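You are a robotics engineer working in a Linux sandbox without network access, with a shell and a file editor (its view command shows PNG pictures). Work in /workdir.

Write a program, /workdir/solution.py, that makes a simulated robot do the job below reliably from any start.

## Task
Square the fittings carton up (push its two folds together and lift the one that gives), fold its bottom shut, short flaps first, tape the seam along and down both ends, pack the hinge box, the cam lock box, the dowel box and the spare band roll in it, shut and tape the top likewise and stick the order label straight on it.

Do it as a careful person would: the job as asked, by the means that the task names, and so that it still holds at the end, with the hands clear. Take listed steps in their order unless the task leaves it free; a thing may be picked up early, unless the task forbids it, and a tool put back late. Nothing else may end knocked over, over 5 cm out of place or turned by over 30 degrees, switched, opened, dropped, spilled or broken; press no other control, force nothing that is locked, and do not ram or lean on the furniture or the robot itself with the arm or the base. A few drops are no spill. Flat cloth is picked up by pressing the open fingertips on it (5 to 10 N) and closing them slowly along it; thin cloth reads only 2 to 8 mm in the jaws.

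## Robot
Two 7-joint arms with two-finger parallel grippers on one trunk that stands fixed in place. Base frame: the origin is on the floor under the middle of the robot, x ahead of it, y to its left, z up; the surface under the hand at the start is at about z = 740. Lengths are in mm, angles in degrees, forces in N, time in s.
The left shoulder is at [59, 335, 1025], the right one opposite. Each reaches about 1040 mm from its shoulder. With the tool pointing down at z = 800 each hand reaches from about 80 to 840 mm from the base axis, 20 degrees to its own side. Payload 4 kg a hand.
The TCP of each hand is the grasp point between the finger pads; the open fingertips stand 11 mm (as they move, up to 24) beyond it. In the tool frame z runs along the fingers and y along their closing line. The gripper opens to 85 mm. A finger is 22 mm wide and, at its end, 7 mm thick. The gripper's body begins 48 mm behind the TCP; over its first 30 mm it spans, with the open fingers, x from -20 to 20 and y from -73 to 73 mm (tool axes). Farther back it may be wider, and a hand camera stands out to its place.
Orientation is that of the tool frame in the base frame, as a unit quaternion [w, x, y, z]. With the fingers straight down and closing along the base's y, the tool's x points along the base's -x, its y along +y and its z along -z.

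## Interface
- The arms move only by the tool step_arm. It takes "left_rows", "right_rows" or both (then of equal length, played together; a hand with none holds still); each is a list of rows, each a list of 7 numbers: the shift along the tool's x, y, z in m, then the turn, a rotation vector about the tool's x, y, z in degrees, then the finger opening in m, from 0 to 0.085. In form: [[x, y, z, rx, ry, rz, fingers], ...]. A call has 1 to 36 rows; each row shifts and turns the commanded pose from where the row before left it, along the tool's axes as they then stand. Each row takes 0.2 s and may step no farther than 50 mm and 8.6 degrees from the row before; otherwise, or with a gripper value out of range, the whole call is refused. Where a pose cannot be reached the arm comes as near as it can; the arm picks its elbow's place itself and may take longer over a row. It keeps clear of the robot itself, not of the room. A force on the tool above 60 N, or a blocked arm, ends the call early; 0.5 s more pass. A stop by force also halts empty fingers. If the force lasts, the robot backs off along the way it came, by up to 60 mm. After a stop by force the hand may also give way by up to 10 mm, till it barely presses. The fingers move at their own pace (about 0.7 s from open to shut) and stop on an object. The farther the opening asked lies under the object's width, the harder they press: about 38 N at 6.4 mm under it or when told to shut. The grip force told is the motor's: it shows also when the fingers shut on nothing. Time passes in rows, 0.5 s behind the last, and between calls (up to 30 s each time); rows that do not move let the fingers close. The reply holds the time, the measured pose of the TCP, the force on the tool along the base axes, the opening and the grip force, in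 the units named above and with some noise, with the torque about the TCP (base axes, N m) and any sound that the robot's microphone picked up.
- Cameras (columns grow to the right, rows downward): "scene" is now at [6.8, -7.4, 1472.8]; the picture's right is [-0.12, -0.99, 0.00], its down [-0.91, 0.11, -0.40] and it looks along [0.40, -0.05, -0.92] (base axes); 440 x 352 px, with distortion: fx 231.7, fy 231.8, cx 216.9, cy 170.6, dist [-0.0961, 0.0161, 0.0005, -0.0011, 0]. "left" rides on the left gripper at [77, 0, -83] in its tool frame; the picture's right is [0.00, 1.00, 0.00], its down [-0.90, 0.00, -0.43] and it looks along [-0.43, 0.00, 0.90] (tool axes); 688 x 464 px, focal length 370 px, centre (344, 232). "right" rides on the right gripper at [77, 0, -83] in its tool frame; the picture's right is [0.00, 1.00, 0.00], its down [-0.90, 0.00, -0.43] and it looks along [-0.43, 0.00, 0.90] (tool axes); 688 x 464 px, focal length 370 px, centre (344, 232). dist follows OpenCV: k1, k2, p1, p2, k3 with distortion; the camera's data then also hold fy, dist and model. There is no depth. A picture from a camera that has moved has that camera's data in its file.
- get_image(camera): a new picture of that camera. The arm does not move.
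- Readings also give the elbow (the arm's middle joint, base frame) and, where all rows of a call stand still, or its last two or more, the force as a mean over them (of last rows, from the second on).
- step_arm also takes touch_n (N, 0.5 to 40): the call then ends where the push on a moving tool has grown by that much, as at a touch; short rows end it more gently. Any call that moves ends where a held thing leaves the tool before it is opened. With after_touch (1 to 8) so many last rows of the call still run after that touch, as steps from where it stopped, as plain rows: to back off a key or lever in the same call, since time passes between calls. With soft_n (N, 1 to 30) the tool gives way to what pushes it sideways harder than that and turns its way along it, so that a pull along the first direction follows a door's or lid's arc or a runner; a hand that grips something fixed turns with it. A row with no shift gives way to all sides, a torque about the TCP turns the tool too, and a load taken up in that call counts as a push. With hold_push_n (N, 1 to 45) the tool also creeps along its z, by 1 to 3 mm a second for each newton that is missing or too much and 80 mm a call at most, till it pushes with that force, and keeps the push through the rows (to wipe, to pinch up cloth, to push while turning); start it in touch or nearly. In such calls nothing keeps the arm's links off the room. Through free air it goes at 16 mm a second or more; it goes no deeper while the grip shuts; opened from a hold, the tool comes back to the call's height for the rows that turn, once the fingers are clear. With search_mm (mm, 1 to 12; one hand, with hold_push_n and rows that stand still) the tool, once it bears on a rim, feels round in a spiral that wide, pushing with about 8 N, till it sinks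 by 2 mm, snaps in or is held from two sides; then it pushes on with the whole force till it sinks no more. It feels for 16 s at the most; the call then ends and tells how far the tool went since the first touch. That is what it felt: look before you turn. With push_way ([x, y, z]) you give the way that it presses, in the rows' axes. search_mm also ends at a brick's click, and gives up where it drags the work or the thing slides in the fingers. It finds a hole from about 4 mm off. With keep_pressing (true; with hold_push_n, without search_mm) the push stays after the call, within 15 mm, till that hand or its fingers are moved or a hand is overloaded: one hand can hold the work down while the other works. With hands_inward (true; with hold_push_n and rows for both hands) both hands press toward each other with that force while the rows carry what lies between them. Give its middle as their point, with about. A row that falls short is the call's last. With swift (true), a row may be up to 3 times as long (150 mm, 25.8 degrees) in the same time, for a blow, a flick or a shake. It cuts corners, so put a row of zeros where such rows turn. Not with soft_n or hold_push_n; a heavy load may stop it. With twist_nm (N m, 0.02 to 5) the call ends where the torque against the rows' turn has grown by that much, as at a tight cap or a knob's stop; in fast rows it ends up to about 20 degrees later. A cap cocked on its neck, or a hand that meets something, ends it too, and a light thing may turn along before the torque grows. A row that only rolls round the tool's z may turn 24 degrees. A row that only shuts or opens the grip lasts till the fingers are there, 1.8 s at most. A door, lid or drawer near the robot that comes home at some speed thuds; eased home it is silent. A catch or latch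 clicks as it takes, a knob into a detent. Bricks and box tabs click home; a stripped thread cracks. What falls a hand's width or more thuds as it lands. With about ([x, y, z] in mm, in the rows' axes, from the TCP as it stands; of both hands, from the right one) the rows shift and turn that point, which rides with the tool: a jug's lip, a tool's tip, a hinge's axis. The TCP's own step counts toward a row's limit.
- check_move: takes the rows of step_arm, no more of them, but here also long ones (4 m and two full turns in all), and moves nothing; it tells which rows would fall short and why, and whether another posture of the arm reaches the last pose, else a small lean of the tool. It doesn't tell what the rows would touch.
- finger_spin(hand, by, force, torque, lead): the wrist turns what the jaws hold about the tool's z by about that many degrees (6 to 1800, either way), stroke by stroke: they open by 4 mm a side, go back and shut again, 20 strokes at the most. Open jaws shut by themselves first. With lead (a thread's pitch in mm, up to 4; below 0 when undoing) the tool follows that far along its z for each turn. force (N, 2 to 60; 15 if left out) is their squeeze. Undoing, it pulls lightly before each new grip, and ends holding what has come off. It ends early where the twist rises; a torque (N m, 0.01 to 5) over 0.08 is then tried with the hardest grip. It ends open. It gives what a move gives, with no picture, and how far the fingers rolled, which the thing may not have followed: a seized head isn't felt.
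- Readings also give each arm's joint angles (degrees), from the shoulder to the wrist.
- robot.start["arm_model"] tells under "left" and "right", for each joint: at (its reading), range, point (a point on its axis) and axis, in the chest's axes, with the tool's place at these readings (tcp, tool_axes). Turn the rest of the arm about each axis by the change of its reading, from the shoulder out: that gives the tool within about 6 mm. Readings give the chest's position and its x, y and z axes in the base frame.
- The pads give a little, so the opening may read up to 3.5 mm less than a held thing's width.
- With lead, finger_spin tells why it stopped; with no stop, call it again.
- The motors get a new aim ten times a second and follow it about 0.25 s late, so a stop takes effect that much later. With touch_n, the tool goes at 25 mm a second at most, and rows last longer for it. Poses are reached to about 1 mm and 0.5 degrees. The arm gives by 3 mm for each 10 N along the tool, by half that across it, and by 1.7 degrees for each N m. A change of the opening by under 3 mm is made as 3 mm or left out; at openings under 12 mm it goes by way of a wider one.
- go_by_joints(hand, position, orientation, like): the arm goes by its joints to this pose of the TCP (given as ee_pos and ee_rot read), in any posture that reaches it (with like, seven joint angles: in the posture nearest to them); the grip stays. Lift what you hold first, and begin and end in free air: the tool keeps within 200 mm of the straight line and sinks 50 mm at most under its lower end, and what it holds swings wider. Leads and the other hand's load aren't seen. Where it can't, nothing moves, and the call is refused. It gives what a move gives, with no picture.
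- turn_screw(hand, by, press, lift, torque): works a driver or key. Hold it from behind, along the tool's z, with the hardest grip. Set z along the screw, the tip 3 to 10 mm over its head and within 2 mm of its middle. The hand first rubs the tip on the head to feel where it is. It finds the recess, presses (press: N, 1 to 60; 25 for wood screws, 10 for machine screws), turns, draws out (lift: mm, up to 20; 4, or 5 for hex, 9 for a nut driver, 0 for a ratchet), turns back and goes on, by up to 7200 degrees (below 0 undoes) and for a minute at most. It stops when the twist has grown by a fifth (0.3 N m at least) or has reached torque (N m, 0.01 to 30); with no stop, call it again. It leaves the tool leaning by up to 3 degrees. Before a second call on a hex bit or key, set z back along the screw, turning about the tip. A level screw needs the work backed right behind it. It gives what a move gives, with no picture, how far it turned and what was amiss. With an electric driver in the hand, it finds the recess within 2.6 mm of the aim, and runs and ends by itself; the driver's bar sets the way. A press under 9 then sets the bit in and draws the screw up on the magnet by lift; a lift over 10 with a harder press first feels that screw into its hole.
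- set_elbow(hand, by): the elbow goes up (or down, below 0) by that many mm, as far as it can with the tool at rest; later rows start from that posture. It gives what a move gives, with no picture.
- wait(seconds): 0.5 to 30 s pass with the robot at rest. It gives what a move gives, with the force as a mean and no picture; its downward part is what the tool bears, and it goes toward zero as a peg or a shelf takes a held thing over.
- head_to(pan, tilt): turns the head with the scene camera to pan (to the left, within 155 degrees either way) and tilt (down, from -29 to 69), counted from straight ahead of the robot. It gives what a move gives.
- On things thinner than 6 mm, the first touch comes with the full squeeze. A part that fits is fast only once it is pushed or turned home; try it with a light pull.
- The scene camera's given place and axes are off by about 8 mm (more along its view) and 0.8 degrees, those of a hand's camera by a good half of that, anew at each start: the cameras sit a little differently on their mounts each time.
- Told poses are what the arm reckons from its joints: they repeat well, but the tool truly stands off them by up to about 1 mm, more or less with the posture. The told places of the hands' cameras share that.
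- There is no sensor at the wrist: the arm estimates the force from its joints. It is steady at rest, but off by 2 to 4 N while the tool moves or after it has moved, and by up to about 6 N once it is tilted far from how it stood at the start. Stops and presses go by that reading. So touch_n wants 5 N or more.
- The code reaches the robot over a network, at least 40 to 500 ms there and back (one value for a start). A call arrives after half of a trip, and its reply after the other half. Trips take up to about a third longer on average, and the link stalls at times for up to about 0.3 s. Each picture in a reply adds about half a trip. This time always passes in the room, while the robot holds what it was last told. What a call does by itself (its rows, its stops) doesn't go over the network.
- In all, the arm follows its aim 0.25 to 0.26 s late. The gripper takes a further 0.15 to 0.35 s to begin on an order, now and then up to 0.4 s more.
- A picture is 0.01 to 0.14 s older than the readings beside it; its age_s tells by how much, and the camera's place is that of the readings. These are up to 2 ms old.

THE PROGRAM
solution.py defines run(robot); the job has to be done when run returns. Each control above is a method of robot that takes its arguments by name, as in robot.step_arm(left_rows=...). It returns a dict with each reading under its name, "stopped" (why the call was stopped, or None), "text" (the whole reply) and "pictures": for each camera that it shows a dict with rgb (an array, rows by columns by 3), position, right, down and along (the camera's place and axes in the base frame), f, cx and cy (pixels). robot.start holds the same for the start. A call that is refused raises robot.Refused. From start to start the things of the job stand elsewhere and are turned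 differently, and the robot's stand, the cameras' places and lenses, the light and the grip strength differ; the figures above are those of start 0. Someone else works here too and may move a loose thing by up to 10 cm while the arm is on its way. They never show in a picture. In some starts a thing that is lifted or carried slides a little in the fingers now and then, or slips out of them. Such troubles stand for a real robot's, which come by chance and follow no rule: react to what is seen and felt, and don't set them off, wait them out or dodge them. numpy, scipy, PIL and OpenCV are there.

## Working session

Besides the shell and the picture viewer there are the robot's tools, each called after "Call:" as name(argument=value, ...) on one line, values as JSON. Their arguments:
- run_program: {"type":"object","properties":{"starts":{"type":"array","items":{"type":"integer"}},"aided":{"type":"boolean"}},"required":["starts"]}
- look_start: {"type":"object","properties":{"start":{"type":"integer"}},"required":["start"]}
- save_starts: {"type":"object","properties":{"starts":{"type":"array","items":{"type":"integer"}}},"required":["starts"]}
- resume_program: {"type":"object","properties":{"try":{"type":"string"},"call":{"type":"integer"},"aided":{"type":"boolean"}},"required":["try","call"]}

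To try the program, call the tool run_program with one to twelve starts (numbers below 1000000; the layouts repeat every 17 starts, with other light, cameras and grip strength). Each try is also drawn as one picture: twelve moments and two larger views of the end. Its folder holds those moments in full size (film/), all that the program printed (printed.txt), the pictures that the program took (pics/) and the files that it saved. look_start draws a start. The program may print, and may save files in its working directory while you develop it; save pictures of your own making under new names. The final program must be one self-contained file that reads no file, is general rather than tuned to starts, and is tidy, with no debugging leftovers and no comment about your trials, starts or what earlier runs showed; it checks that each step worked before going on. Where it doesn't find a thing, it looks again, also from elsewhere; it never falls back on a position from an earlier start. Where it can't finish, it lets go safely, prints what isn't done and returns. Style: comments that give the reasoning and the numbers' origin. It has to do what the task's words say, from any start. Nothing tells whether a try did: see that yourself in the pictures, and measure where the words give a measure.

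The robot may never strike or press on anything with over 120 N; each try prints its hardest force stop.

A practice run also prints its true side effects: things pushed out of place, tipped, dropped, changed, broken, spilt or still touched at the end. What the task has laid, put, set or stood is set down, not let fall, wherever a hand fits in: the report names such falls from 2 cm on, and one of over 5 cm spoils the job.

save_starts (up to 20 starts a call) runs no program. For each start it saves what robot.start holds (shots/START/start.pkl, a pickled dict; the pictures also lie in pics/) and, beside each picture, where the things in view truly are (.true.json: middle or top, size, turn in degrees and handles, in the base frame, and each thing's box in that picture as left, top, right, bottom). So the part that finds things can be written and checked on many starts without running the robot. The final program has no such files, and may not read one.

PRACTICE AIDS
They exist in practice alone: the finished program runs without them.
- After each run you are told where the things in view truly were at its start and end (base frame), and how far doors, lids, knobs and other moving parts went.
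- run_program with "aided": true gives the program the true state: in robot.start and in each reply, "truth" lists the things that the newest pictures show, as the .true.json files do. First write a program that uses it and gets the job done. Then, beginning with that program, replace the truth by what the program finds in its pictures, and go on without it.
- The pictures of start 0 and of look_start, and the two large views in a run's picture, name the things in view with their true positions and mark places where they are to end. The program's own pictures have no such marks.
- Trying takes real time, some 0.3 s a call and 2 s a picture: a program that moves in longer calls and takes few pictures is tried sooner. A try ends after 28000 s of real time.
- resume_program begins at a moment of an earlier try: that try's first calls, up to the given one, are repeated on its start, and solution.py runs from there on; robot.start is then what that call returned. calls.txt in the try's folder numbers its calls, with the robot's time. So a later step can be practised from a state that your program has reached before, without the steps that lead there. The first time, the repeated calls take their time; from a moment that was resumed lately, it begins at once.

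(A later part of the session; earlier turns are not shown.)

```bash
cd /workdir && cat src/eyes.py
```

```text
# ---------------------------------------------------------------- seeing

def block(u, w, z):
    """The corners of a box, from its three spans."""
    return np.array([(a, b, c) for a in u for b in w for c in z], float)


def drum(u, w, radius, z):
    return np.array([(u + radius * cos(a), w + radius * sin(a), c) for c in z for a in range(0, 360, 15)])


# With the table balanced to grey, a colour is told by a = (R - G) / sum and b = (G - B) / sum, which shade
# leaves alone. Each has a test on a, b and the brightness over the table's, and a mix of R, G and B that falls
# off at its edge.
COLOURS = {
    'brown': (lambda a, b, v: (a > .03) & (b > .045) & (a < 1.7 * b), (1, 0, -1)),
    'orange': (lambda a, b, v: (a + b > .22) & (a > .1), (1, 0, -1)),
    'blue': (lambda a, b, v: (a + b < -.13) & (b < -.05), (-1, 0, 1)),
    'green': (lambda a, b, v: (a < -.06) & (b > .01), (-1, 1, 0)),
    'yellow': (lambda a, b, v: (b > .12) & (a < .5 * b) & (a > -.02), (0, 1, -1)),
    'white': (lambda a, b, v: (v > 1.16) & (a + b < .04), (1, 0, 0)),
}


class Model:
    """A thing's looks in one stance: convex solids of one colour about a middle at some height. They may hang on
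    further values with a likely spread; a fit starts from these, or from others. It looks the same again after
    turning by period. Extras are parts of other colours, which are in the way all the same."""

    def __init__(self, colour, solids, height=TABLE, period=180, values=(), spread=(), others=(), extras=()):
        self.colour, self.height, self.period, self.extras = colour, height, period, extras
        self.values, self.spread, self.starts = vec(*values), vec(*spread), [values, *others]
        self.solids = solids if callable(solids) else lambda: solids

    def at(self, place, values=None):
        return [place.put(s) for s in self.solids(*(self.values if values is None else values))]


class View:
    """A picture and its camera; error is how that camera is shifted (mm) and turned (degrees) on its mount."""

    def __init__(self, name, picture, error):
        self.name, self.error = name, error
        self.rgb = np.asarray(picture['rgb'], np.float32)
        self.position = vec(*picture['position'])
        self.axes = np.array([picture[k] for k in ('right', 'down', 'along')], float)
        self.focal = vec(picture['f'], picture.get('fy', picture['f']))
        self.centre, self.lens = vec(picture['cx'], picture['cy']), picture.get('dist')
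        self.hidden = np.zeros(self.rgb.shape[:2], np.uint8)
        self.masks = {}

    def local(self, points):
        return ((points - self.position) @ self.axes.T - self.error[:3]) @ matrix(np.radians(self.error[3:]))

    def project(self, points):
        local = self.local(points)
        p = np.clip(local[..., :2] / np.maximum(local[..., 2:], 5), -20, 20)
        if self.lens is not None:
            k1, k2, p1, p2, k3 = self.lens
            r = np.minimum((p * p).sum(-1, keepdims=True), 2.5)
            p = p * (1 + r * (k1 + r * (k2 + r * k3)) + 2 * p @ [[p2], [p1]]) + r * (p2, p1)
        return self.centre + self.focal * p

    def read(self, image, pixels, outside=0):
        """The image's values at these pixels."""
        flat = pixels.reshape(-1, 2).astype(np.float32)
        flat = np.pad(flat, ((0, 256 - len(flat) % 256), (0, 0))).reshape(-1, 256, 2)
        values = cv2.remap(image, flat, None, cv2.INTER_LINEAR, borderValue=(outside,) * 3)
        return values.reshape(-1, *image.shape[2:])[:pixels.size // 2].reshape(pixels.shape[:-1] + image.shape[2:])

    def draw(self, solids, grow=0):
        mask = np.zeros_like(self.hidden)
        for solid in solids:
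            if self.local(solid)[:, 2].min() > 5:
                cv2.fillConvexPoly(mask, cv2.convexHull(np.int32(self.project(solid) * 8)), 1, shift=3)
        return cv2.dilate(mask, np.ones((2 * grow + 1,) * 2, np.uint8))

    def mask(self, colour):
        if colour not in self.masks:
            r, g, b = np.moveaxis(cv2.GaussianBlur(self.rgb, (0, 0), .7), 2, 0)
            total = r + g + b + .05
            self.masks[colour] = np.float32(COLOURS[colour][0]((r - g) / total, (g - b) / total, total / 3))
        return self.masks[colour]

    def edges(self, solids, colour, reach, hidden):
        """Looks for the solids' outline, up to reach mm off where they would show.

        Returns for each find its two corners and share between them, the pixel and the normal;
        and how many places were looked at."""
        ends, shares, normals, first = [], [], [], 0
        for solid in solids:
            pixels = self.project(solid)
            hull = cv2.convexHull(np.float32(pixels), returnPoints=False)[:, 0]
            for i, j in zip(hull, np.roll(hull, -1)):
                side = pixels[j] - pixels[i]
                n = min(int(norm(side) / 5 + .6), 150)
                ends += [(first + i, first + j)] * n
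                shares += [(k + .5) / n for k in range(n)]
                normals += [vec(side[1], -side[0]) / max(norm(side), 1)] * n
            first += len(solid)
        ends, shares, normals = np.reshape(ends, (-1, 2)).astype(int), vec(*shares)[:, None], np.reshape(normals, (-1, 2))
        corners = np.vstack(solids)
        points = corners[ends[:, 0]] * (1 - shares) + corners[ends[:, 1]] * shares
        pixels = self.project(points)
        depth = np.maximum(self.local(points)[:, 2], 40)
        span = np.maximum(reach * self.focal[0] / depth, 1.5)[:, None]
        # Slits of under 9 mm, as between the flaps, are no outline.
        own, beyond = self.draw(solids), pixels + 9 * self.focal[0] / depth[:, None] * normals
        keep = (self.read(own, pixels + 2 * normals) | self.read(own, beyond) | self.read(hidden, pixels, 1)) == 0
        ends, shares, normals, pixels, span = (a[keep] for a in (ends, shares, normals, pixels, span))
        steps = np.arange(-1 * math.ceil(span.max(initial=2)) - 3, span.max(initial=2) + 3.1, .5)
        lines = pixels[:, None] + steps[:, None] * normals[:, None]
        level = self.read(self.rgb @ np.float32(COLOURS[colour][1]), lines)
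        inside, covered = self.read(self.mask(colour), lines), self.read(hidden, lines, 1)
        # Four samples are two pixels: about the cameras' blur.
        fall = sum(np.roll(level, k, 1) - np.roll(level, -k, 1) for k in (1, 2, 3, 4)) / 4
        likely = np.maximum(np.roll(inside, 3, 1), np.roll(inside, 6, 1)) > .4
        likely &= (np.roll(covered, -4, 1) == 0) & (abs(steps) <= span) & (fall > .06)
        likely &= (fall >= np.roll(fall, 1, 1)) & (fall >= np.roll(fall, -1, 1))
        best = np.argmax(likely * fall * (1 - .4 * abs(steps) / span), 1)
        rows = np.flatnonzero(likely[np.arange(len(best)), best])
        before, peak, after = (fall[rows, best[rows] + k] for k in (-1, 0, 1))
        off = steps[best[rows]] + .25 * (after - before) / (2 * peak - before - after + 1e-6)
        return (ends[rows], shares[rows], pixels[rows] + off[:, None] * normals[rows], normals[rows]), len(best)


def search(model, views, hidden, spots):
    """The few places among spots that have the model's colour within its outline and not around it."""
    solids = model.solids(*model.values)
    chance = np.random.default_rng(0)
    inner = np.array([chance.dirichlet([.3] * 4) @ s[chance.choice(len(s), 4, False)] for s in (solids * 48)[:48]])
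    hull = cv2.convexHull(np.float32(np.vstack(solids)[:, :2]))[:, 0]
    rim = np.linspace(hull, np.roll(hull, 1, 0), 9)[:8].swapaxes(0, 1).reshape(-1, 2)
    rim = rim[np.linspace(0, len(rim), 33)[:32].astype(int)]
    outer = np.c_[rim + 18 * (rim - hull.mean(0)) / np.linalg.norm(rim - hull.mean(0), axis=1, keepdims=True),
                  np.full(32, inner[:, 2].mean())]
    points, weights = np.vstack([inner, outer]), np.r_[np.ones(48), -np.ones(32)]
    kernel = np.ones((7, 7), np.uint8)
    maps = [(cv2.morphologyEx(v.mask(model.colour), cv2.MORPH_CLOSE, kernel) * 2 - 1) * (1 - h) for v, h in zip(views, hidden)]
    spots = np.c_[spots, np.full(len(spots), model.height)]
    spots = spots[sum(v.read(cv2.dilate(m, kernel, iterations=3), v.project(spots)) > 0 for v, m in zip(views, maps)) > 0]
    found = []
    for yaw in -np.arange(0, model.period, 10 if len(spots) else 360):
        placed = spots[:, None] + points @ turned(Z, yaw).T
        scores = sum(v.read(m, v.project(placed)) @ weights for v, m in zip(views, maps))
        found += [(scores[k], Place(*spots[k], yaw)) for k in np.argsort(-scores)[:6]]
    places = []
    for _, place in sorted(found, key=lambda f: -f[0]):
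        if all(norm(place.middle - p.middle) > 25 or abs(wrap(place.yaw - p.yaw, model.period)) > 25 for p in places):
            places.append(place)
    return places[:4]


def fit(model, place, views, hidden, errors=(), reaches=(14, 8, 4, 3), loose=(100, 100, 40)):
    """Draws the model onto its edges in the views; errors are those of cameras, to be found along with it.

    Returns the place, the model's values, and which share of the outline was found, of how many looks."""
    fits = []
    for first in model.starts:
        if not fits or fits[0][2] < SURE + .1:
            fits.append(fit_from(first, model, place, views, hidden, errors, reaches, loose))
    return max(fits, key=lambda found: found[2])


def fit_from(first, model, place, views, hidden, errors, reaches, loose):
    n = 3 + len(model.values)
    x = np.concatenate([place.middle[:2], [place.yaw], model.values, *errors])
    # The cameras are told to be some 5 mm and 0.5 degrees off.
    prior = np.concatenate([x[:n], np.zeros(6 * len(errors))])
    x[3:n] = first
    spread = np.concatenate([loose, model.spread, *[[5, 5, 5, .5, .5, .5]] * len(errors)])

    def solids(x):
        for k, error in enumerate(errors):
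            error[:] = x[n + 6 * k:][:6]
        return model.at(Place(x[0], x[1], place.middle[2], x[2]), x[3:n])

    def misses(x, finds):
        corners = np.vstack(solids(x))
        return np.concatenate([((v.project(corners[ends[:, 0]] * (1 - share) + corners[ends[:, 1]] * share) - pixel)
                                * normal).sum(1) for v, ((ends, share, pixel, normal), _) in zip(views, finds)])

    for reach in reaches:
        finds = [v.edges(solids(x), model.colour, reach, h) for v, h in zip(views, hidden)]
        for scale in (reach / 3, reach / 5):
            weight = 1 / np.sqrt(1 + (misses(x, finds) / scale) ** 2) / 2
            x = least_squares(lambda x: np.r_[misses(x, finds) * weight, (x - prior) / spread], x,
                              x_scale=spread, method='lm', max_nfev=3 * len(x) + 3).x
    looks = sum(count for _, count in finds)
    # An edge fits within a pixel and a half or, from close by, within a millimetre.
    middle = np.vstack(solids(x)).mean(0)
    slack = [max(1.5, v.focal[0] / max(norm(v.position - middle), 60)) for v in views]
    share = (abs(misses(x, finds)) < np.repeat(slack, [len(found[0]) for found, _ in finds])).sum() / max(looks, 1)
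    return Place(x[0], x[1], place.middle[2], x[2]), x[3:n], share, looks


def hand_parts(opening):
    """The hand as boxes in the tool's axes, a little oversize: body, camera, wrist, fingers and knuckles."""
    half = opening / 2
    parts = [block((-54, 40), (-60, 60), (-135, -50)), block((40, 97), (-47, 47), (-167, -84)),
             block((-44, 44), (-44, 44), (-350, -135))]
    for s in (-1, 1):
        parts += [block((-13, 13), (s * half, s * (half + 11)), (-28, tip_length(opening) + 1)),
                  block((-15, 15), (s * (half + 2), s * (42 + .75 * half)), (-52, -26))]
    return np.array(parts)


def hand_gap(pose, points):
    """How far the hand at this pose stays off the points."""
    parts, local = hand_parts(pose[2]), ((points - pose[0]) @ pose[1])[:, None]
    out = np.maximum(parts.min(1) - local, local - parts.max(1))
    return float((np.linalg.norm(np.maximum(out, 0), axis=2) + np.minimum(out.max(2), 0)).min(initial=100))


def robot_solids(body):
    """Rough shapes of both arms, for what they hide."""
    solids = []
    for h in HANDS:
        p, R = body.pose(h)
        solids += [p + part @ R.T for part in hand_parts(body.opening(h))]
        joints = [*body.arm[h].forward(body.joints(h))[2][[1, 3, 5]], p - 130 * R[:, 2]]
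        ball = block((-42, 42), (-42, 42), (-42, 42))
        solids += [a + f * (b - a) + ball for a, b in zip(joints, joints[1:]) for f in np.linspace(0, 1, 9)]
    return solids


# ---------------------------------------------------------------- the things

# Measured on the carton: 220 x 150 x 96 inside, of 3 mm board, with flaps of 75.
HALF_LENGTH, HALF_WIDTH, HALF_HEIGHT = 113.0, 78.0, 49.5      # outside, shut
SHORT_HINGE, LONG_HINGE = 44.5, 48.0      # from the middle of the walls
FLAP = 75.0
FOLD = 186.5        # from the middle of the flat carton
ON_SIDE, ON_FLAPS, ON_BOTTOM = TABLE + 78.5, TABLE + 124, TABLE + 49.5    # height of the walls' middle
FLOOR = TABLE + 6.5     # inside, on the short bottom flaps

CARTON, GUN, LABEL = 'carton', 'tape gun', 'order label'
GOODS = {'hinge box': ('blue', (110, 55, 35)), 'cam lock box': ('green', (80, 50, 30)),
         'dowel box': ('yellow', (70, 45, 32)), 'spare band roll': ('brown', (55, 55, 22))}


def sheet(u, w, z):
    """A rectangle whose two ends along u lie at the two heights."""
    return np.array([(a, b, c) for a, c in zip(u, z) for b in w], float)


def wheel(radius, width):
    return drum(0, radius, radius, (-width / 2, width / 2))[:, [0, 2, 1]]


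def good_models(colour, size):
    """As it lies, and tipped onto its side."""
    length, width, height = size
    if length == width:
        return [Model(colour, [drum(0, 0, length / 2, (0, height))], period=10), Model(colour, [wheel(length / 2, height)])]
    return [Model(colour, [block((-length / 2, length / 2), (-w / 2, w / 2), (0, h))])
            for w, h in ((width, height), (height, width))]


def carton_model(height, short=0, long=0, other_end_open=True):
    """The squared carton. Its values are how far the corners are off square, and the angles of the short and
    long flaps on top; on its side, that is the end toward the robot."""
    def solids(shear, *angles):
        parts = [block((-HALF_LENGTH, HALF_LENGTH), (-HALF_WIDTH, HALF_WIDTH), (-LONG_HINGE, LONG_HINGE))]
        for end, four in ((1, angles), (-1, [0] * 4 * other_end_open)):
            for out, aside, angle in zip((X, -X, Y, -Y), (Y, Y, X, X), four):
                half, across, hinge = (HALF_LENGTH, HALF_WIDTH, SHORT_HINGE) if out[0] else (HALF_WIDTH, HALF_LENGTH, LONG_HINGE)
                root, way = half * out + end * hinge * Z, end * cos(angle) * Z - sin(angle) * out
                parts.append(np.array([root + r * way + s * (across - 5) * aside for r in (0, FLAP + 1) for s in (-1, 1)]))
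        axes = np.array([X, sin(shear) * X + cos(shear) * Y, Z])
        if height == ON_SIDE:
            axes = axes @ np.array([X, Z, -Y])
        return [part @ axes for part in parts]

    spread = [1 if a == 90 else 8 if a else 3 for a in (short, short, long, long)]
    period = 360 if height == ON_SIDE and not other_end_open else 180
    angles = short, short, long, long
    # Only tape keeps it square; lying on its side it may sag.
    sagging = [(shear, *angles) for shear in (-12, 12) if height == ON_SIDE and other_end_open]
    return Model('brown', solids, height, period, (0, *angles), (7 if sagging else 3 if other_end_open else .5, *spread), sagging)


# The upper layer of the flat carton: the back wall, and the left wall that rises to it.
FLAT = Model('brown', [sheet((-35, FOLD), (-48, 48), (12.5, 12.5)), sheet((-32, FOLD - 4), (-124.5, 124.5), (12.5, 12.5)),
                       sheet((-FOLD, -35), (-44, 44), (7, 12)), sheet((4 - FOLD, -38), (-122, 122), (7, 12))])
# The flaps are open, then the short ones creased, then the long ones, then all taped; creases spring back by 40 %.
FLAP_ANGLES = ((0, 0), (78, 0), (75, 53), (90, 90))
# The carton's forms in the order of the job.
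FORMS = [FLAT, carton_model(ON_SIDE), *[carton_model(ON_FLAPS, *angles) for angles in FLAP_ANGLES],
         carton_model(ON_SIDE, other_end_open=False), *[carton_model(ON_BOTTOM, *angles, False) for angles in FLAP_ANGLES]]

# The gun lies on its side plate, with u toward its nose and its origin where it is gripped: roll, handle and nose.
GUN_PARTS = drum(74.5, 27, 54, (7, 55)), block((-114.5, 15), (-10.5, 10.5), (16, 43)), block((104, 193), (-45, 5), (3, 55))
GUN_MODEL = Model('orange', GUN_PARTS[:2], period=360, extras=GUN_PARTS[2:])
GUN_GRIP = 37       # height of the TCP on the handle, with the fingertips 3 mm under it
# After a fall it may stand on its roll, or lie with the plate up. That hides the roll up to w = 38
# and the handle from u = -6 on, so it is gripped farther back.
SET_BACK = 30
TURNED_PARTS = [part * (1, -1, -1) + (SET_BACK, 0, 58) for part in (
    GUN_PARTS[0][GUN_PARTS[0][:, 1] > 38], block((-114.5, -6), (-10.5, 10.5), (16, 43)), GUN_PARTS[0], GUN_PARTS[2])]
UPSIDE_DOWN = Model('orange', TURNED_PARTS[:2], period=360, extras=TURNED_PARTS[2:])
ON_ITS_ROLL = Model('orange', [wheel(54, 48)], extras=[block((-150, 150), (-25, 25), (0, 80))])
# The label juts out toward -u from the liner on its dispenser, which helps to find it.
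LABEL_MODEL = Model('white', [sheet((-45, 45), (-30, 30), (0, 0))], TABLE + 75)
LINER_MODEL = Model('white', [sheet((-45, 45), (-30, 30), (0, 0)), sheet((4, 95), (-50, 50), (0, 0))], TABLE + 75, 360,
                    extras=[block((6, 98), (-53, 53), (-75, 0))])

SCENE = 'scene'
USED_DEPTH = 540    # of the table; what lies farther back is out of reach
SEEN, SURE = .5, .72    # shares of a thing's outline


def eye_pose(eye, target, side):
    """The pose that has the hand's camera at eye, looking at target from that side of the hand."""
    along = unit(target - eye)
    up = unit(side - along * (side @ along))
    R = frame(.9 * along + .43 * up, .9 * up - .43 * along)
    return eye - R @ vec(77, 0, -83), R, 85


class Eyes:
    """Knows where and in which stance the things were last seen."""

    def __init__(self, body):
        self.body = body
        self.error = {camera: np.zeros(6) for camera in (SCENE, *HANDS)}
        # Until the table is seen: the part of it that lies under the hands.
        self.front, self.right, self.left, self.leaflet = 430, -400, 400, [(720, -400), (720, 400)]
        self.tint, self.level = {}, np.zeros(3)
        self.stances = {CARTON: [FLAT], GUN: [GUN_MODEL], LABEL: [LINER_MODEL], **{n: good_models(*GOODS[n]) for n in GOODS}}
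        self.model = {name: models[0] for name, models in self.stances.items()}
        self.place, self.values, self.confirmed = {}, {}, {}

    def note(self, name, place, model=None, values=None):
        self.model[name] = model or self.model[name]
        if name == CARTON:
            self.stances[name] = [self.model[name]]
        self.place[name], self.values[name] = place.but(z=self.model[name].height), values

    def solids(self, name):
        place = self.place[name]
        return self.model[name].at(place, self.values[name]) + [place.put(s) for s in self.model[name].extras]

    def points(self, *names):
        """Points on the edges and faces of those of these things that stand on the table."""
        lines = [np.linspace(s[i], s[j], 2 + int(norm(s[i] - s[j]) / 12))
                 for name in names if name in self.place for s in self.solids(name)
                 for i in range(len(s)) for j in (range(i) if len(s) <= 8 else [i - 1])]
        return np.vstack([vec(0, 0, -1e4), *lines])

    def others(self, *names):
        return self.points(*[name for name in self.place if name not in names])

    def to_leaflet(self, points):
        x, y = points[..., 0], points[..., 1]
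        (x0, y0), (x1, y1) = self.leaflet
        beside = np.maximum(0, np.maximum(y0 - y, y - y1))
        ahead = np.interp(y, (y0, y1), (x0, x1)) - x
        return np.where(beside > 0, np.hypot(beside, np.maximum(ahead, 0)), ahead)

    def room(self, points):
        """How far these points lie from the table's edges and in front of the leaflet, whichever is less."""
        x, y = points[..., 0], points[..., 1]
        return np.min([x - self.front, self.front + USED_DEPTH - x, y - self.right, self.left - y, self.to_leaflet(points)], 0)

    def leaflet_solid(self):
        """It leans back from its foot."""
        return np.array([(x + back, y, TABLE + up) for x, y in self.leaflet for back, up in ((0, 0), (95, 265), (130, 0))])

    def spots(self, step, margin):
        """A grid over the table, up to margin from its edges."""
        grid = np.mgrid[self.front + margin:self.front + USED_DEPTH:step, self.right:self.left:step].reshape(2, -1).T
        return grid[self.room(grid) >= margin]

    def view(self, camera, picture=None):
        """A picture in which the table is a grey of 1 and the robot is masked."""
        view = View(camera, picture or self.body.call('get_image', camera=camera)['pictures'][camera], self.error[camera])
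        view.hidden = view.draw(robot_solids(self.body), 3 if camera == SCENE else 10)
        spots = self.spots(15, 20)
        pixels = view.project(np.c_[spots, np.full(len(spots), TABLE)])
        colours = view.read(view.rgb, pixels)[view.read(view.hidden, pixels, 1) == 0] + 1
        tints = colours / colours.mean(1, keepdims=True)
        known = self.tint.get(camera)
        # The light is warm, so the bare table is at most a tenth redder than it is blue.
        grey = abs(tints - (vec(1.06, 1, .94) if known is None else known)).max(1) < (.11 if known is None else .05)
        grey &= colours.mean(1) > 50
        if grey.sum() > 30:
            self.tint.setdefault(camera, np.median(tints[grey], 0))
        level = np.median(colours[grey].mean(1)) if grey.sum() > 30 else 130
        view.rgb = view.rgb / np.float32(level * self.tint.get(camera, 1))
        return view

    def find_table(self, view):
        """The table's edges and the foot of the leaflet, where its grey ends in a picture from the head."""
        xs, ys = np.arange(150, 1200, 4), np.arange(-900, 900, 4)
        pixels = view.project(np.stack([*np.meshgrid(xs, ys, indexing='ij'), np.full((len(xs), len(ys)), TABLE)], -1))
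        rgb, shown = view.read(view.rgb, pixels), view.read(view.hidden, pixels, 1) == 0

        def largest(mask):
            mask = cv2.morphologyEx(np.uint8(mask & shown), cv2.MORPH_OPEN, np.ones((3, 3), np.uint8))
            count, labels, sizes, _ = cv2.connectedComponentsWithStats(mask, connectivity=4)
            expect(count > 1 and sizes[1:, 4].max() > 1500, 'the table is not in sight')
            return labels == 1 + np.argmax(sizes[1:, 4])

        grey = (np.ptp(rgb, axis=2) < .1) & (abs(rgb.mean(2) - 1.05) < .25)
        card = (view.read(view.mask('brown'), pixels) > .5) & (rgb.mean(2) > .65)
        table = grey & largest(cv2.dilate(np.uint8(card), np.ones((5, 5), np.uint8)) | grey)
        rows, columns = np.flatnonzero(table.sum(1) > 100), np.flatnonzero(table.sum(0) > 25)
        self.front, self.right, self.left = xs[rows[0]], ys[columns[0]], ys[columns[-1]]
        middle = abs(ys - (self.left + self.right) / 2) < 330
        white = largest((rgb.mean(2) > 1.3) & middle & (xs > self.front + 250)[:, None])
        # The leaflet's foot is the near side of what is white; it is 420 wide.
        first = np.argmax(white, 0)
        foot = np.flatnonzero(white.any(0) & (first < np.percentile(first[white.any(0)], 30) + 25))
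        slope = np.median((first[foot[20:]] - first[foot[:-20]]) / (foot[20:] - foot[:-20]))
        x, y = np.median(xs[first[foot]] - slope * ys[foot]), np.median(ys[foot])
        self.leaflet = [(x + slope * end, end) for end in (y - 215, y + 215)]
        self.body.arm[RIGHT].wall = self.right - 145    # the room's wall runs that far from the table

    def covers(self, name, view):
        """What hides the thing in this view, or could be taken for it."""
        solids = [self.leaflet_solid()] if name != CARTON else []
        for other, place in self.place.items():
            alike = {self.model[name].colour, self.model[other].colour} <= {'brown', 'orange'}
            nearer = other == CARTON and name in self.place and (
                norm((place.middle - view.position)[:2]) < norm((self.place[name].middle - view.position)[:2]))
            if other != name and (alike or nearer):
                solids += self.solids(other)
        return view.hidden | view.draw(solids, 1 if view.name == SCENE else 3)

    def match(self, name, model, views, hidden, place):
        """Fits a model from place on: the share of its outline that shows, its place and its values."""
        reaches = (28, 14, 8, 4, 3) if name == CARTON else (14, 8, 4, 3)
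        place, values, share, looks = fit(model, place.but(z=model.height), views, hidden, reaches=reaches)
        if model is LINER_MODEL:
            place, _, share, looks = fit(LABEL_MODEL, place, views, hidden, reaches=(4, 3))
            share *= share      # the bare liner has half of that outline too
        if (abs(values - model.values) > 3 * model.spread + 2).any():
            share /= 2
        return share * min(1, looks / (12 if [v.name for v in views] == [SCENE] else 30)), place, model, values

    def see(self, name, views):
        """Notes where the thing is, if the views show it: where it was or, failing that, anywhere in any stance."""
        hidden, last = [self.covers(name, v) for v in views], self.place.get(name)
        fits = [self.match(name, self.model[name], views, hidden, last)] if last else []
        if not fits or fits[0][0] < SURE or name in (CARTON, GUN) and len(self.stances[name]) > 1:
            spots = self.spots(12 if name == CARTON else 7, -30 * (name == GUN))
            for model in self.stances[name]:
                places = search(model, views, hidden, spots) + ([last] if last and model is not self.model[name] else [])
                fits += [self.match(name, model, views, hidden, place) for place in places]
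        share, place, model, values = max(fits, default=(0, None, None, None),
                                          key=lambda f: f[0] + .1 * bool(last and f[1].near(last, 15, 10)))
        if share > SEEN:
            if last and model.period == 180 and abs(wrap(place.yaw - last.yaw)) > 90:
                place, values = place.facing(last.yaw), None
            self.note(name, place, model, values)
            self.confirmed[name] = model
        return share > SEEN

    def look(self, name, *cameras):
        return self.see(name, [self.view(camera) for camera in cameras])

    def unmoved(self, name, *cameras):
        """Whether the thing shows where it was noted; the note stays as it is."""
        noted = self.place[name], self.model[name], self.values[name]
        there = self.look(name, *cameras) and self.place[name].near(noted[0], 8, 5 + 180 * (noted[1].period < 180))
        self.note(name, *noted)
        return there

    def slide(self, hand, colour, solids, spread, camera):
        """How a thing has slid between the pads, where solids tell in the tool's axes how it should lie:
        along x and z, and turned about y. None if it does not show."""
        p, R = self.body.pose(hand)

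        def slid(dx, dz, turn):
            return [p + (s @ turned(Y, turn).T + (dx, 0, dz)) @ R.T for s in solids]

        view, model = self.view(camera), Model(colour, slid, 0, 360, (0, 0, 0), spread, [(0, 0, 12), (0, 0, -12)])
        _, values, share, looks = fit(model, Place(0, 0, 0, 0), [view], [view.hidden], (), (14, 8, 4, 3, 2), (1e-3,) * 3)
        return values if share > SEEN and looks > 20 else None

    def calibrate(self, views):
        """Finds how the cameras sit on their mounts: that must make the flat carton fit all views at once."""
        hidden = [v.hidden for v in views]
        place, _, share, _ = fit(FLAT, self.place[CARTON], views, hidden, list(self.error.values()), (35, 25, 14, 8, 4, 3, 3))
        if share > SURE:
            self.note(CARTON, place)
        else:
            for error in self.error.values():
                error[:] = 0
        return share > SURE
```

```bash
cd /workdir && cat src/job.py
```

```text
# ---------------------------------------------------------------- where to work

TURNING = 160   # the carton needs this radius to swing or flip: 146 to its farthest corner


def clearance(discs, points):
    """The least gap between discs on the table (x, y, radius) and points."""
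    return (cdist(points[:, :2], discs[:, :2]) - discs[:, 2]).min()


def discs(places, radius):
    return np.array([(*place.middle[:2], radius) for place in places])


def work_spots(body, eyes):
    """Where to stand the carton: across for flips and packing, and more or less lengthwise for taping,
    whose way uses up most of the right arm's reach."""
    right, left = body.arm[RIGHT], body.arm[LEFT]
    fixed, goods = eyes.points(GUN, LABEL), [eyes.points(name) for name in GOODS]

    def space(x, y, front, back):
        """Goods can be moved, so they only count a little."""
        disc = vec(x, y, TURNING)[None]
        gap = min(x - eyes.front - front, eyes.to_leaflet(vec(x, y)) - back, clearance(disc, fixed))
        return 3 * min(gap, 15) - 6 * sum(clearance(disc, points) < 0 for points in goods) - abs(y - 40) / 10

    def taping(x, y, yaw):
        boxes = [Place(x, y, z, yaw) for z in (ON_FLAPS, ON_BOTTOM)]
        p, R = gun_pose(boxes[0], -117, -9, LEAN)
        off_left_arm = norm((p - 115 * R[:, 0] - left.shoulder)[:2]) - 90       # the end of the gun's handle
        return min(min(right.room(gun_pose(b, 150, DOWN, 0), gun_pose(b, 118, 15, 0), gun_pose(b, -117, -9, LEAN),
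                                  gun_pose(b, -145, DOWN, 30)), left.room(beside_pose(b)), off_left_arm) for b in boxes)

    def strain(x, y, yaw):
        ways = [[gun_pose(Place(x, y, z, yaw), *point) for point in TAPE_WAY] for z in (ON_FLAPS, ON_BOTTOM)]
        return max(min((right.strain(q, way) for q in right.postures(way[0])), default=100) for way in ways)

    def turning(x, y):
        low = Place(x, y, ON_BOTTOM, -90)
        return min(Carry(body, low.but(z=ON_SIDE), low, True, True).margin,
                   left.room(pack_pose(low, 55, 0, 0, 200), pack_pose(low, 55, -25, -17, 68)) + 20)

    grid = [(x, y) for x in eyes.front + np.arange(100, 300, 12) for y in range(-80, 221, 20)]
    # The gun's roll stands out 205 behind the middle at the height of the leaflet's foot.
    spaces = sorted(((space(x, y, 125, 205), x, y) for x, y in grid), reverse=True)
    expect(spaces[0][0] > -120, 'there is no room to work')
    spots = sorted(((room + min(taping(x, y, yaw), 60) - abs(yaw + 10) / 2, x, y, yaw)
                    for room, x, y in spaces[:110] for yaw in range(-25, 6, 5)), reverse=True)
    _, x, y, yaw = max(spots[:30:2], key=lambda spot: spot[0] - strain(*spot[1:]))
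    spaces = sorted(((space(*spot, 95, TURNING) - norm(vec(x, y) - spot) / 10, *spot) for spot in grid), reverse=True)
    across = max(spaces[:70:2], key=lambda s: s[0] + turning(*s[1:]))[1:]
    return Place(*across, ON_FLAPS, -90), Place(x, y, ON_FLAPS, yaw)


def swept(start, goal):
    """Points on the flat carton's outline as it is first shifted and then turned from start to goal."""
    corners = sheet((-FOLD, FOLD), (-124.5, 124.5), (0, 0))
    outline = np.linspace(corners, corners[[1, 3, 0, 2]], 13)[:12].reshape(-1, 3)
    between = goal.but(yaw=start.yaw)
    places = [start.toward(between, f) for f in np.linspace(0, 1, 5)] + [between.toward(goal, f) for f in np.linspace(0, 1, 6)]
    return np.array([place.put(outline) for place in places])


def squaring_zone(flat, goal, across):
    """Where no goods may be while the flat carton is dragged to goal, squared up and flipped."""
    zone = [discs([Place(*goal.at(-FOLD - 20, ALONG), 0)], 42), discs([squared(goal), across], TURNING),
            discs([Place(*place.at(-165, -40), 0) for place in (squared(goal), across)], 60)]     # the left hand in flips
    if goal is not flat:
        points = swept(flat, goal)[1:].reshape(-1, 3)
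        zone.append(np.c_[points[:, :2], np.full(len(points), 8)])
    return np.vstack(zone)


def squaring_place(body, eyes, across):
    """Where to square the carton up: as it lies, or dragged to where fingers fit at its folds and it is in good reach."""
    flat = eyes.place[CARTON]
    fixed, goods = eyes.points(GUN, LABEL), [eyes.points(name)[::3] for name in GOODS]
    fixed_discs = np.c_[fixed[::2, :2], np.zeros(len(fixed[::2]))]

    def gaps(outline):
        return min(clearance(fixed_discs, outline), eyes.to_leaflet(outline).min())

    def merit(goal):
        left, right = fold_poses(goal)
        lying = squared(goal)
        needs = [hand_gap(right, fixed) - 6, clearance(discs([lying], TURNING), fixed),
                 eyes.to_leaflet(lying.middle) - TURNING, min(goal.at(u, -48)[0] for u in (-FOLD, FOLD)) - eyes.front - 20,
                 body.arm[LEFT].room(shifted(left, 65 * Z)) - 5, body.arm[RIGHT].room(shifted(right, 65 * Z)) - 5]
        return (5 * sum(min(need, 0) for need in needs) - norm((lying.middle - across.middle)[:2]) / 4
                - max(0, abs(goal.yaw + 90) - 12) * 4 - (goal is not flat) * (20 + norm(goal.middle - flat.middle) / 10))

    def on_the_way(goal):
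        outlines, zone = swept(flat, goal), squaring_zone(flat, goal, across)
        scrape = min(0, gaps(outlines.reshape(-1, 3)) - min(gaps(outlines[0]) - 1, 8))
        return 10 * scrape - 15 * sum(clearance(zone, points) < 0 for points in goods)

    goals = [Place(*flat.middle + (dx, dy, 0), yaw) for dx in range(-150, 76, 15) for dy in range(-120, 136, 15)
             for yaw in {np.clip(flat.yaw, -100, -80), -90}]
    return max([flat] + sorted(goals, key=merit)[-120:], key=lambda goal: merit(goal) + on_the_way(goal))


# ---------------------------------------------------------------- the job

class Job:
    """The form that the carton is in tells which step comes next."""

    def __init__(self, robot):
        self.body = Body(robot)
        self.eyes = Eyes(self.body)
        self.surveyed = self.labelled = False
        self.across = self.spot = self.gun_home = self.label_way = None
        self.tape_good, self.checked, self.retaped, self.maybe_inside, self.flaws = False, [], [], [], []
        self.steps = [
            ('square the carton up', self.square), ('stand it bottom up', self.flip),
            ('fold the short bottom flaps', self.short_flaps), ('fold the long bottom flaps', self.long_flaps),
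            ('tape the bottom', self.tape), ('turn it over', self.turn_over), ('stand it upright', self.flip),
            ('pack it and fold the short top flaps', self.pack), ('fold the long top flaps', self.long_flaps),
            ('tape the top', self.tape), ('stick the label on', self.label)]

    def stage(self):
        return FORMS.index(self.eyes.model[CARTON])

    def reached(self, place=None):
        """Notes the next form; the next look checks it."""
        self.eyes.note(CARTON, place or self.eyes.place[CARTON], FORMS[self.stage() + 1])

    def loose_goods(self):
        return [name for name in GOODS if name in self.eyes.place]

    def work_zone(self):
        return discs([self.across, self.spot], TURNING)

    def clear(self, zone):
        """Sets aside the goods that lie in the zone, or that could not be picked up past the open carton."""
        body, eyes = self.body, self.eyes
        corners = FORMS[7].at(self.across.but(z=ON_BOTTOM))
        carton = np.vstack([np.linspace(s[i], s[j], 12) for s in corners for i in range(len(s)) for j in range(i)])
        in_the_way = [name for name in self.loose_goods() if clearance(zone, eyes.points(name)) < 0
                      or self.stage() <= 7 and pick_poses(body, eyes, name, eyes.place[name], carton)[0] < 8]
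        for name in sorted(in_the_way, key=lambda n: -pick_poses(body, eyes, n, eyes.place[n], eyes.others(n))[0]):
            park(body, eyes, RIGHT)
            take_good(body, eyes, name)
            set_aside(body, eyes, np.vstack([zone, discs([self.across], TURNING + 35)]))

    def square(self):
        body, eyes = self.body, self.eyes
        if not self.surveyed:
            survey(body, eyes)
            missing = find(body, eyes, GUN, LABEL, *GOODS)
            expect(not missing, 'not in sight: ' + ', '.join(missing))
            expect(look_over(body, eyes, GUN), f'the {GUN} is not as expected')
            self.surveyed = True
        self.across, self.spot = work_spots(body, eyes)
        flat = eyes.place[CARTON]
        goal = squaring_place(body, eyes, self.across)
        self.clear(np.vstack([squaring_zone(flat, goal, self.across), self.work_zone()]))
        if goal is not flat:
            drag(body, eyes, goal)
        square_up(body, eyes)
        self.reached(squared(eyes.place[CARTON]))

    def flip(self):
        body, eyes, start = self.body, self.eyes, self.eyes.place[CARTON]
        # If it has tumbled so that its taped end is the near one, the flip stands it bottom up again.
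        form = FORMS[5] if self.stage() == 6 and abs(wrap(start.yaw + 90)) > 90 else FORMS[self.stage() + 1]
        end = self.across.but(z=form.height)
        if Carry(body, start, end, True, True).margin < 15:
            swing(body, eyes, self.across)
        carry(body, eyes, end, flip=True)
        eyes.note(CARTON, end, form)

    def short_flaps(self):
        swing(self.body, self.eyes, self.across)
        fold_short_flaps(self.body, self.eyes)
        self.reached()

    def long_flaps(self):
        swing(self.body, self.eyes, self.spot)
        fold_long_flaps(self.body, self.eyes)
        self.reached()

    def tape(self, again=False):
        body, eyes = self.body, self.eyes
        swing(body, eyes, self.spot)
        box = hold_shut(body, eyes)
        self.gun_home = self.gun_home or eyes.place[GUN]
        take_gun(body, eyes)
        self.tape_good = tape_seam(body, eyes, box)
        if not again:
            self.reached()
        self.put_gun_down()

    def check_tape(self):
        """Tapes the seam again, twice at most, if it did not sound right or shows bare card."""
        form = self.stage()
        while form not in self.checked:
            top, end = bare_seam(self.body, self.eyes)
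            good = self.tape_good and top < .05 and end < .2
            if good or self.retaped.count(form) == 2:
                self.checked.append(form)
                self.flaws += ['the tape does not cover the whole seam'] * (not good)
            else:
                self.retaped.append(form)
                self.tape(again=True)

    def turn_over(self):
        self.check_tape()
        swing(self.body, self.eyes, self.across)
        self.flip()

    def make_way(self, gap):
        """Slides the carton off a thing that has landed beside it; gap tells the fingers' room from given obstacles."""
        body, eyes, box = self.body, self.eyes, self.eyes.place[CARTON]
        walls, others = eyes.points(CARTON)[1:], eyes.others(CARTON)[::3]

        def merit(shift):
            return min(gap(walls + shift), 10) + min(cdist((walls + shift)[::4], others).min(), 20) - norm(shift) / 30

        shifts = [far * heading(way) for far in (50, 90, 130) for way in range(0, 360, 30)]
        shifts = [s for s in shifts if eyes.room(box.middle + s) > 85
                  and Carry(body, box, Place(*box.middle + s, box.yaw), abs(wrap(box.yaw, 180)) > 47, False).margin > 0]
        expect(shifts, 'there is no room to move the carton')
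        swing(body, eyes, Place(*box.middle + max(shifts, key=merit), box.yaw))

    def make_room(self, name):
        """A good that slipped may have landed too near another or the carton for the fingers."""
        body, eyes = self.body, self.eyes

        def gap(obstacles):
            return pick_poses(body, eyes, name, eyes.place[name], obstacles)[0]

        if gap(eyes.others(name)) > 0:
            return
        neighbour = max([CARTON, *self.loose_goods()], key=lambda other: gap(eyes.others(name, other)) - 99 * (other == name))
        if neighbour == CARTON:
            self.make_way(gap)
            neighbour = name
        take_good(body, eyes, neighbour)
        set_aside(body, eyes, discs([self.across], TURNING + 35))
        swing(body, eyes, self.across)

    def put_gun_down(self):
        """Back in its place if the right hand holds it the right way up, else by the left hand on a free spot."""
        body, eyes = self.body, self.eyes
        if RIGHT in body.carrying and eyes.model[GUN] is GUN_MODEL:
            lay_gun(body, eyes, RIGHT, self.gun_home)
            eyes.stances[GUN] = [GUN_MODEL]
            return
        spot = free_gun_spot(body, eyes)
        if RIGHT in body.carrying:
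            hand_gun_over(body, eyes, spot)
        lay_gun(body, eyes, LEFT, spot)
        park(body, eyes, LEFT)

    def fetch_gun(self):
        """Brings a gun that has fallen back to its place, plate down. Where it can't be gripped, it is dragged first."""
        body, eyes = self.body, self.eyes
        for _ in range(6):
            if len(eyes.stances[GUN]) == 1:
                return
            expect(GUN in eyes.place and look_over(body, eyes, GUN) or not find(body, eyes, GUN), 'the tape gun is not in sight')
            gun, standing, others = eyes.place[GUN], eyes.model[GUN] is ON_ITS_ROLL, eyes.others(GUN)

            def ease(by):
                poses = [shifted((*handle_pose(gun, up), 50), by) for up in (0, 35, 70)]
                return min(body.arm[RIGHT].room(*poses) + 8, 4 * min(hand_gap(pose, others) - 2 for pose in poses), 30)

            def merit(by):
                moved = eyes.points(GUN)[1::8] + by
                return ease(by) + min(cdist(moved, others).min(), eyes.room(moved.mean(0)) - 50, 30) - norm(by) / 20

            if standing or ease(0) < 0:
                shifts = [70 * gun.w, -70 * gun.w] if standing else [d * heading(a) for d in (60, 120) for a in range(0, 360, 30)]
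                drag_gun(body, eyes, max(shifts, key=merit))
            else:
                take_gun(body, eyes)
                self.put_gun_down()
        expect(len(eyes.stances[GUN]) == 1, 'the tape gun is not back in its place')

    def pack(self):
        body, eyes = self.body, self.eyes
        swing(body, eyes, self.across)
        for name in self.loose_goods():
            self.make_room(name)
            body.fly(right=watch_pose(body, eyes.place[CARTON]))
            take_good(body, eyes, name)
            try:
                put_good(body, eyes)
            except Slipped:
                box = eyes.place[CARTON]
                off = body.pose(LEFT)[0] - box.middle
                self.maybe_inside += [name] * bool(abs(off @ box.u) < HALF_LENGTH + 60 and abs(off @ box.w) < HALF_WIDTH + 60)
                raise
        self.short_flaps()

    def label(self):
        body, eyes = self.body, self.eyes
        if LEFT not in body.carrying and (self.label_way is None or not find_label(body, eyes)):
            self.check_tape()
            swing(body, eyes, label_spot(body, eyes.place[CARTON].facing(0), -70))
            self.label_way = take_label(body, eyes)
        if LEFT in body.carrying:
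            stick_label(body, eyes, self.label_way)
            park(body, eyes, LEFT)
        label = find_label(body, eyes)
        expect(label, 'the label is not on the carton')
        press_label(body, label)
        self.labelled = True
        self.flaws += ['the label is not straight'] * bool(abs(wrap(label.yaw - eyes.place[CARTON].yaw, 180)) > 8)

    def let_go(self):
        """Backs both hands off whatever they touch, lays down the gun or a good, and parks."""
        body, eyes = self.body, self.eyes
        body.aim = {h: (*body.pose(h), body.aim[h][2] if h in body.carrying else body.opening(h)) for h in HANDS}
        for h in sorted(HANDS, key=lambda h: -body.aim[h][0][2]):
            if h not in body.carrying and body.opening(h) < 30 and body.now[h + '_grip_force'] > 8:
                body.grip(h, body.opening(h) + 12)
            p, R, _ = body.aim[h]
            back = p - 35 * R[:, 2] * (h not in body.carrying)
            up = max(0, 1060 + 120 * (body.carrying.get(h) == GUN) - p[2])
            with suppress(FellShort):
                body.move(mm=20, **{h: [(back, R), body.arm[h].within_reach((back + up * Z, R))]})
        park(body, eyes, LEFT)
        if GUN in body.carrying.values():
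            self.put_gun_down()
        park(body, eyes, RIGHT)
        if body.carrying.get(LEFT) in GOODS:
            set_aside(body, eyes, self.work_zone())

    def take_stock(self):
        """Finds out how things stand: the last step may have failed, or done its work all the same."""
        body, eyes, stage = self.body, self.eyes, self.stage()
        if not self.surveyed:
            return
        # Each step begins with a look, so it either has not begun or started from the right form.
        begun = eyes.confirmed.get(CARTON) is FORMS[stage]
        packing = stage == 7 and self.loose_goods()
        eyes.stances[CARTON] = FORMS[stage:stage + 2 - bool(packing)] if begun else FORMS[stage - 1:stage + 1]
        missing = find(body, eyes, CARTON, GUN, *self.loose_goods(), *[LABEL] * (self.label_way is None))
        expect(CARTON not in missing, 'the carton is in none of the forms that it should have')
        for name in set(missing) & set(GOODS):
            del eyes.place[name]
            self.flaws += [f'the {name} was dropped and not found again'] * (name not in self.maybe_inside)
        self.fetch_gun()

    def run(self):
        failures = dict.fromkeys(range(len(FORMS)), 0)
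        sound = True
        while not self.labelled:
            stage = self.stage()
            try:
                if not sound:
                    self.let_go()
                    self.take_stock()
                    sound, stage = True, self.stage()
                self.steps[stage][1]()
            except Trouble as trouble:
                print(f'Trying to {self.steps[stage][0]}: {trouble}.')
                sound = False
                failures[stage] += 1
                if failures[stage] > 5:
                    break
        try:
            self.let_go()
        except Trouble as trouble:
            print(f'Clearing the hands: {trouble}.')
        undone = [] if self.labelled else [name for name, _ in self.steps[self.stage():]]
        print('Not done: ' + '; '.join(undone + self.flaws) + '.' if undone or self.flaws else 'The carton is packed, taped and labelled.')


def run(robot):
    Job(robot).run()
```

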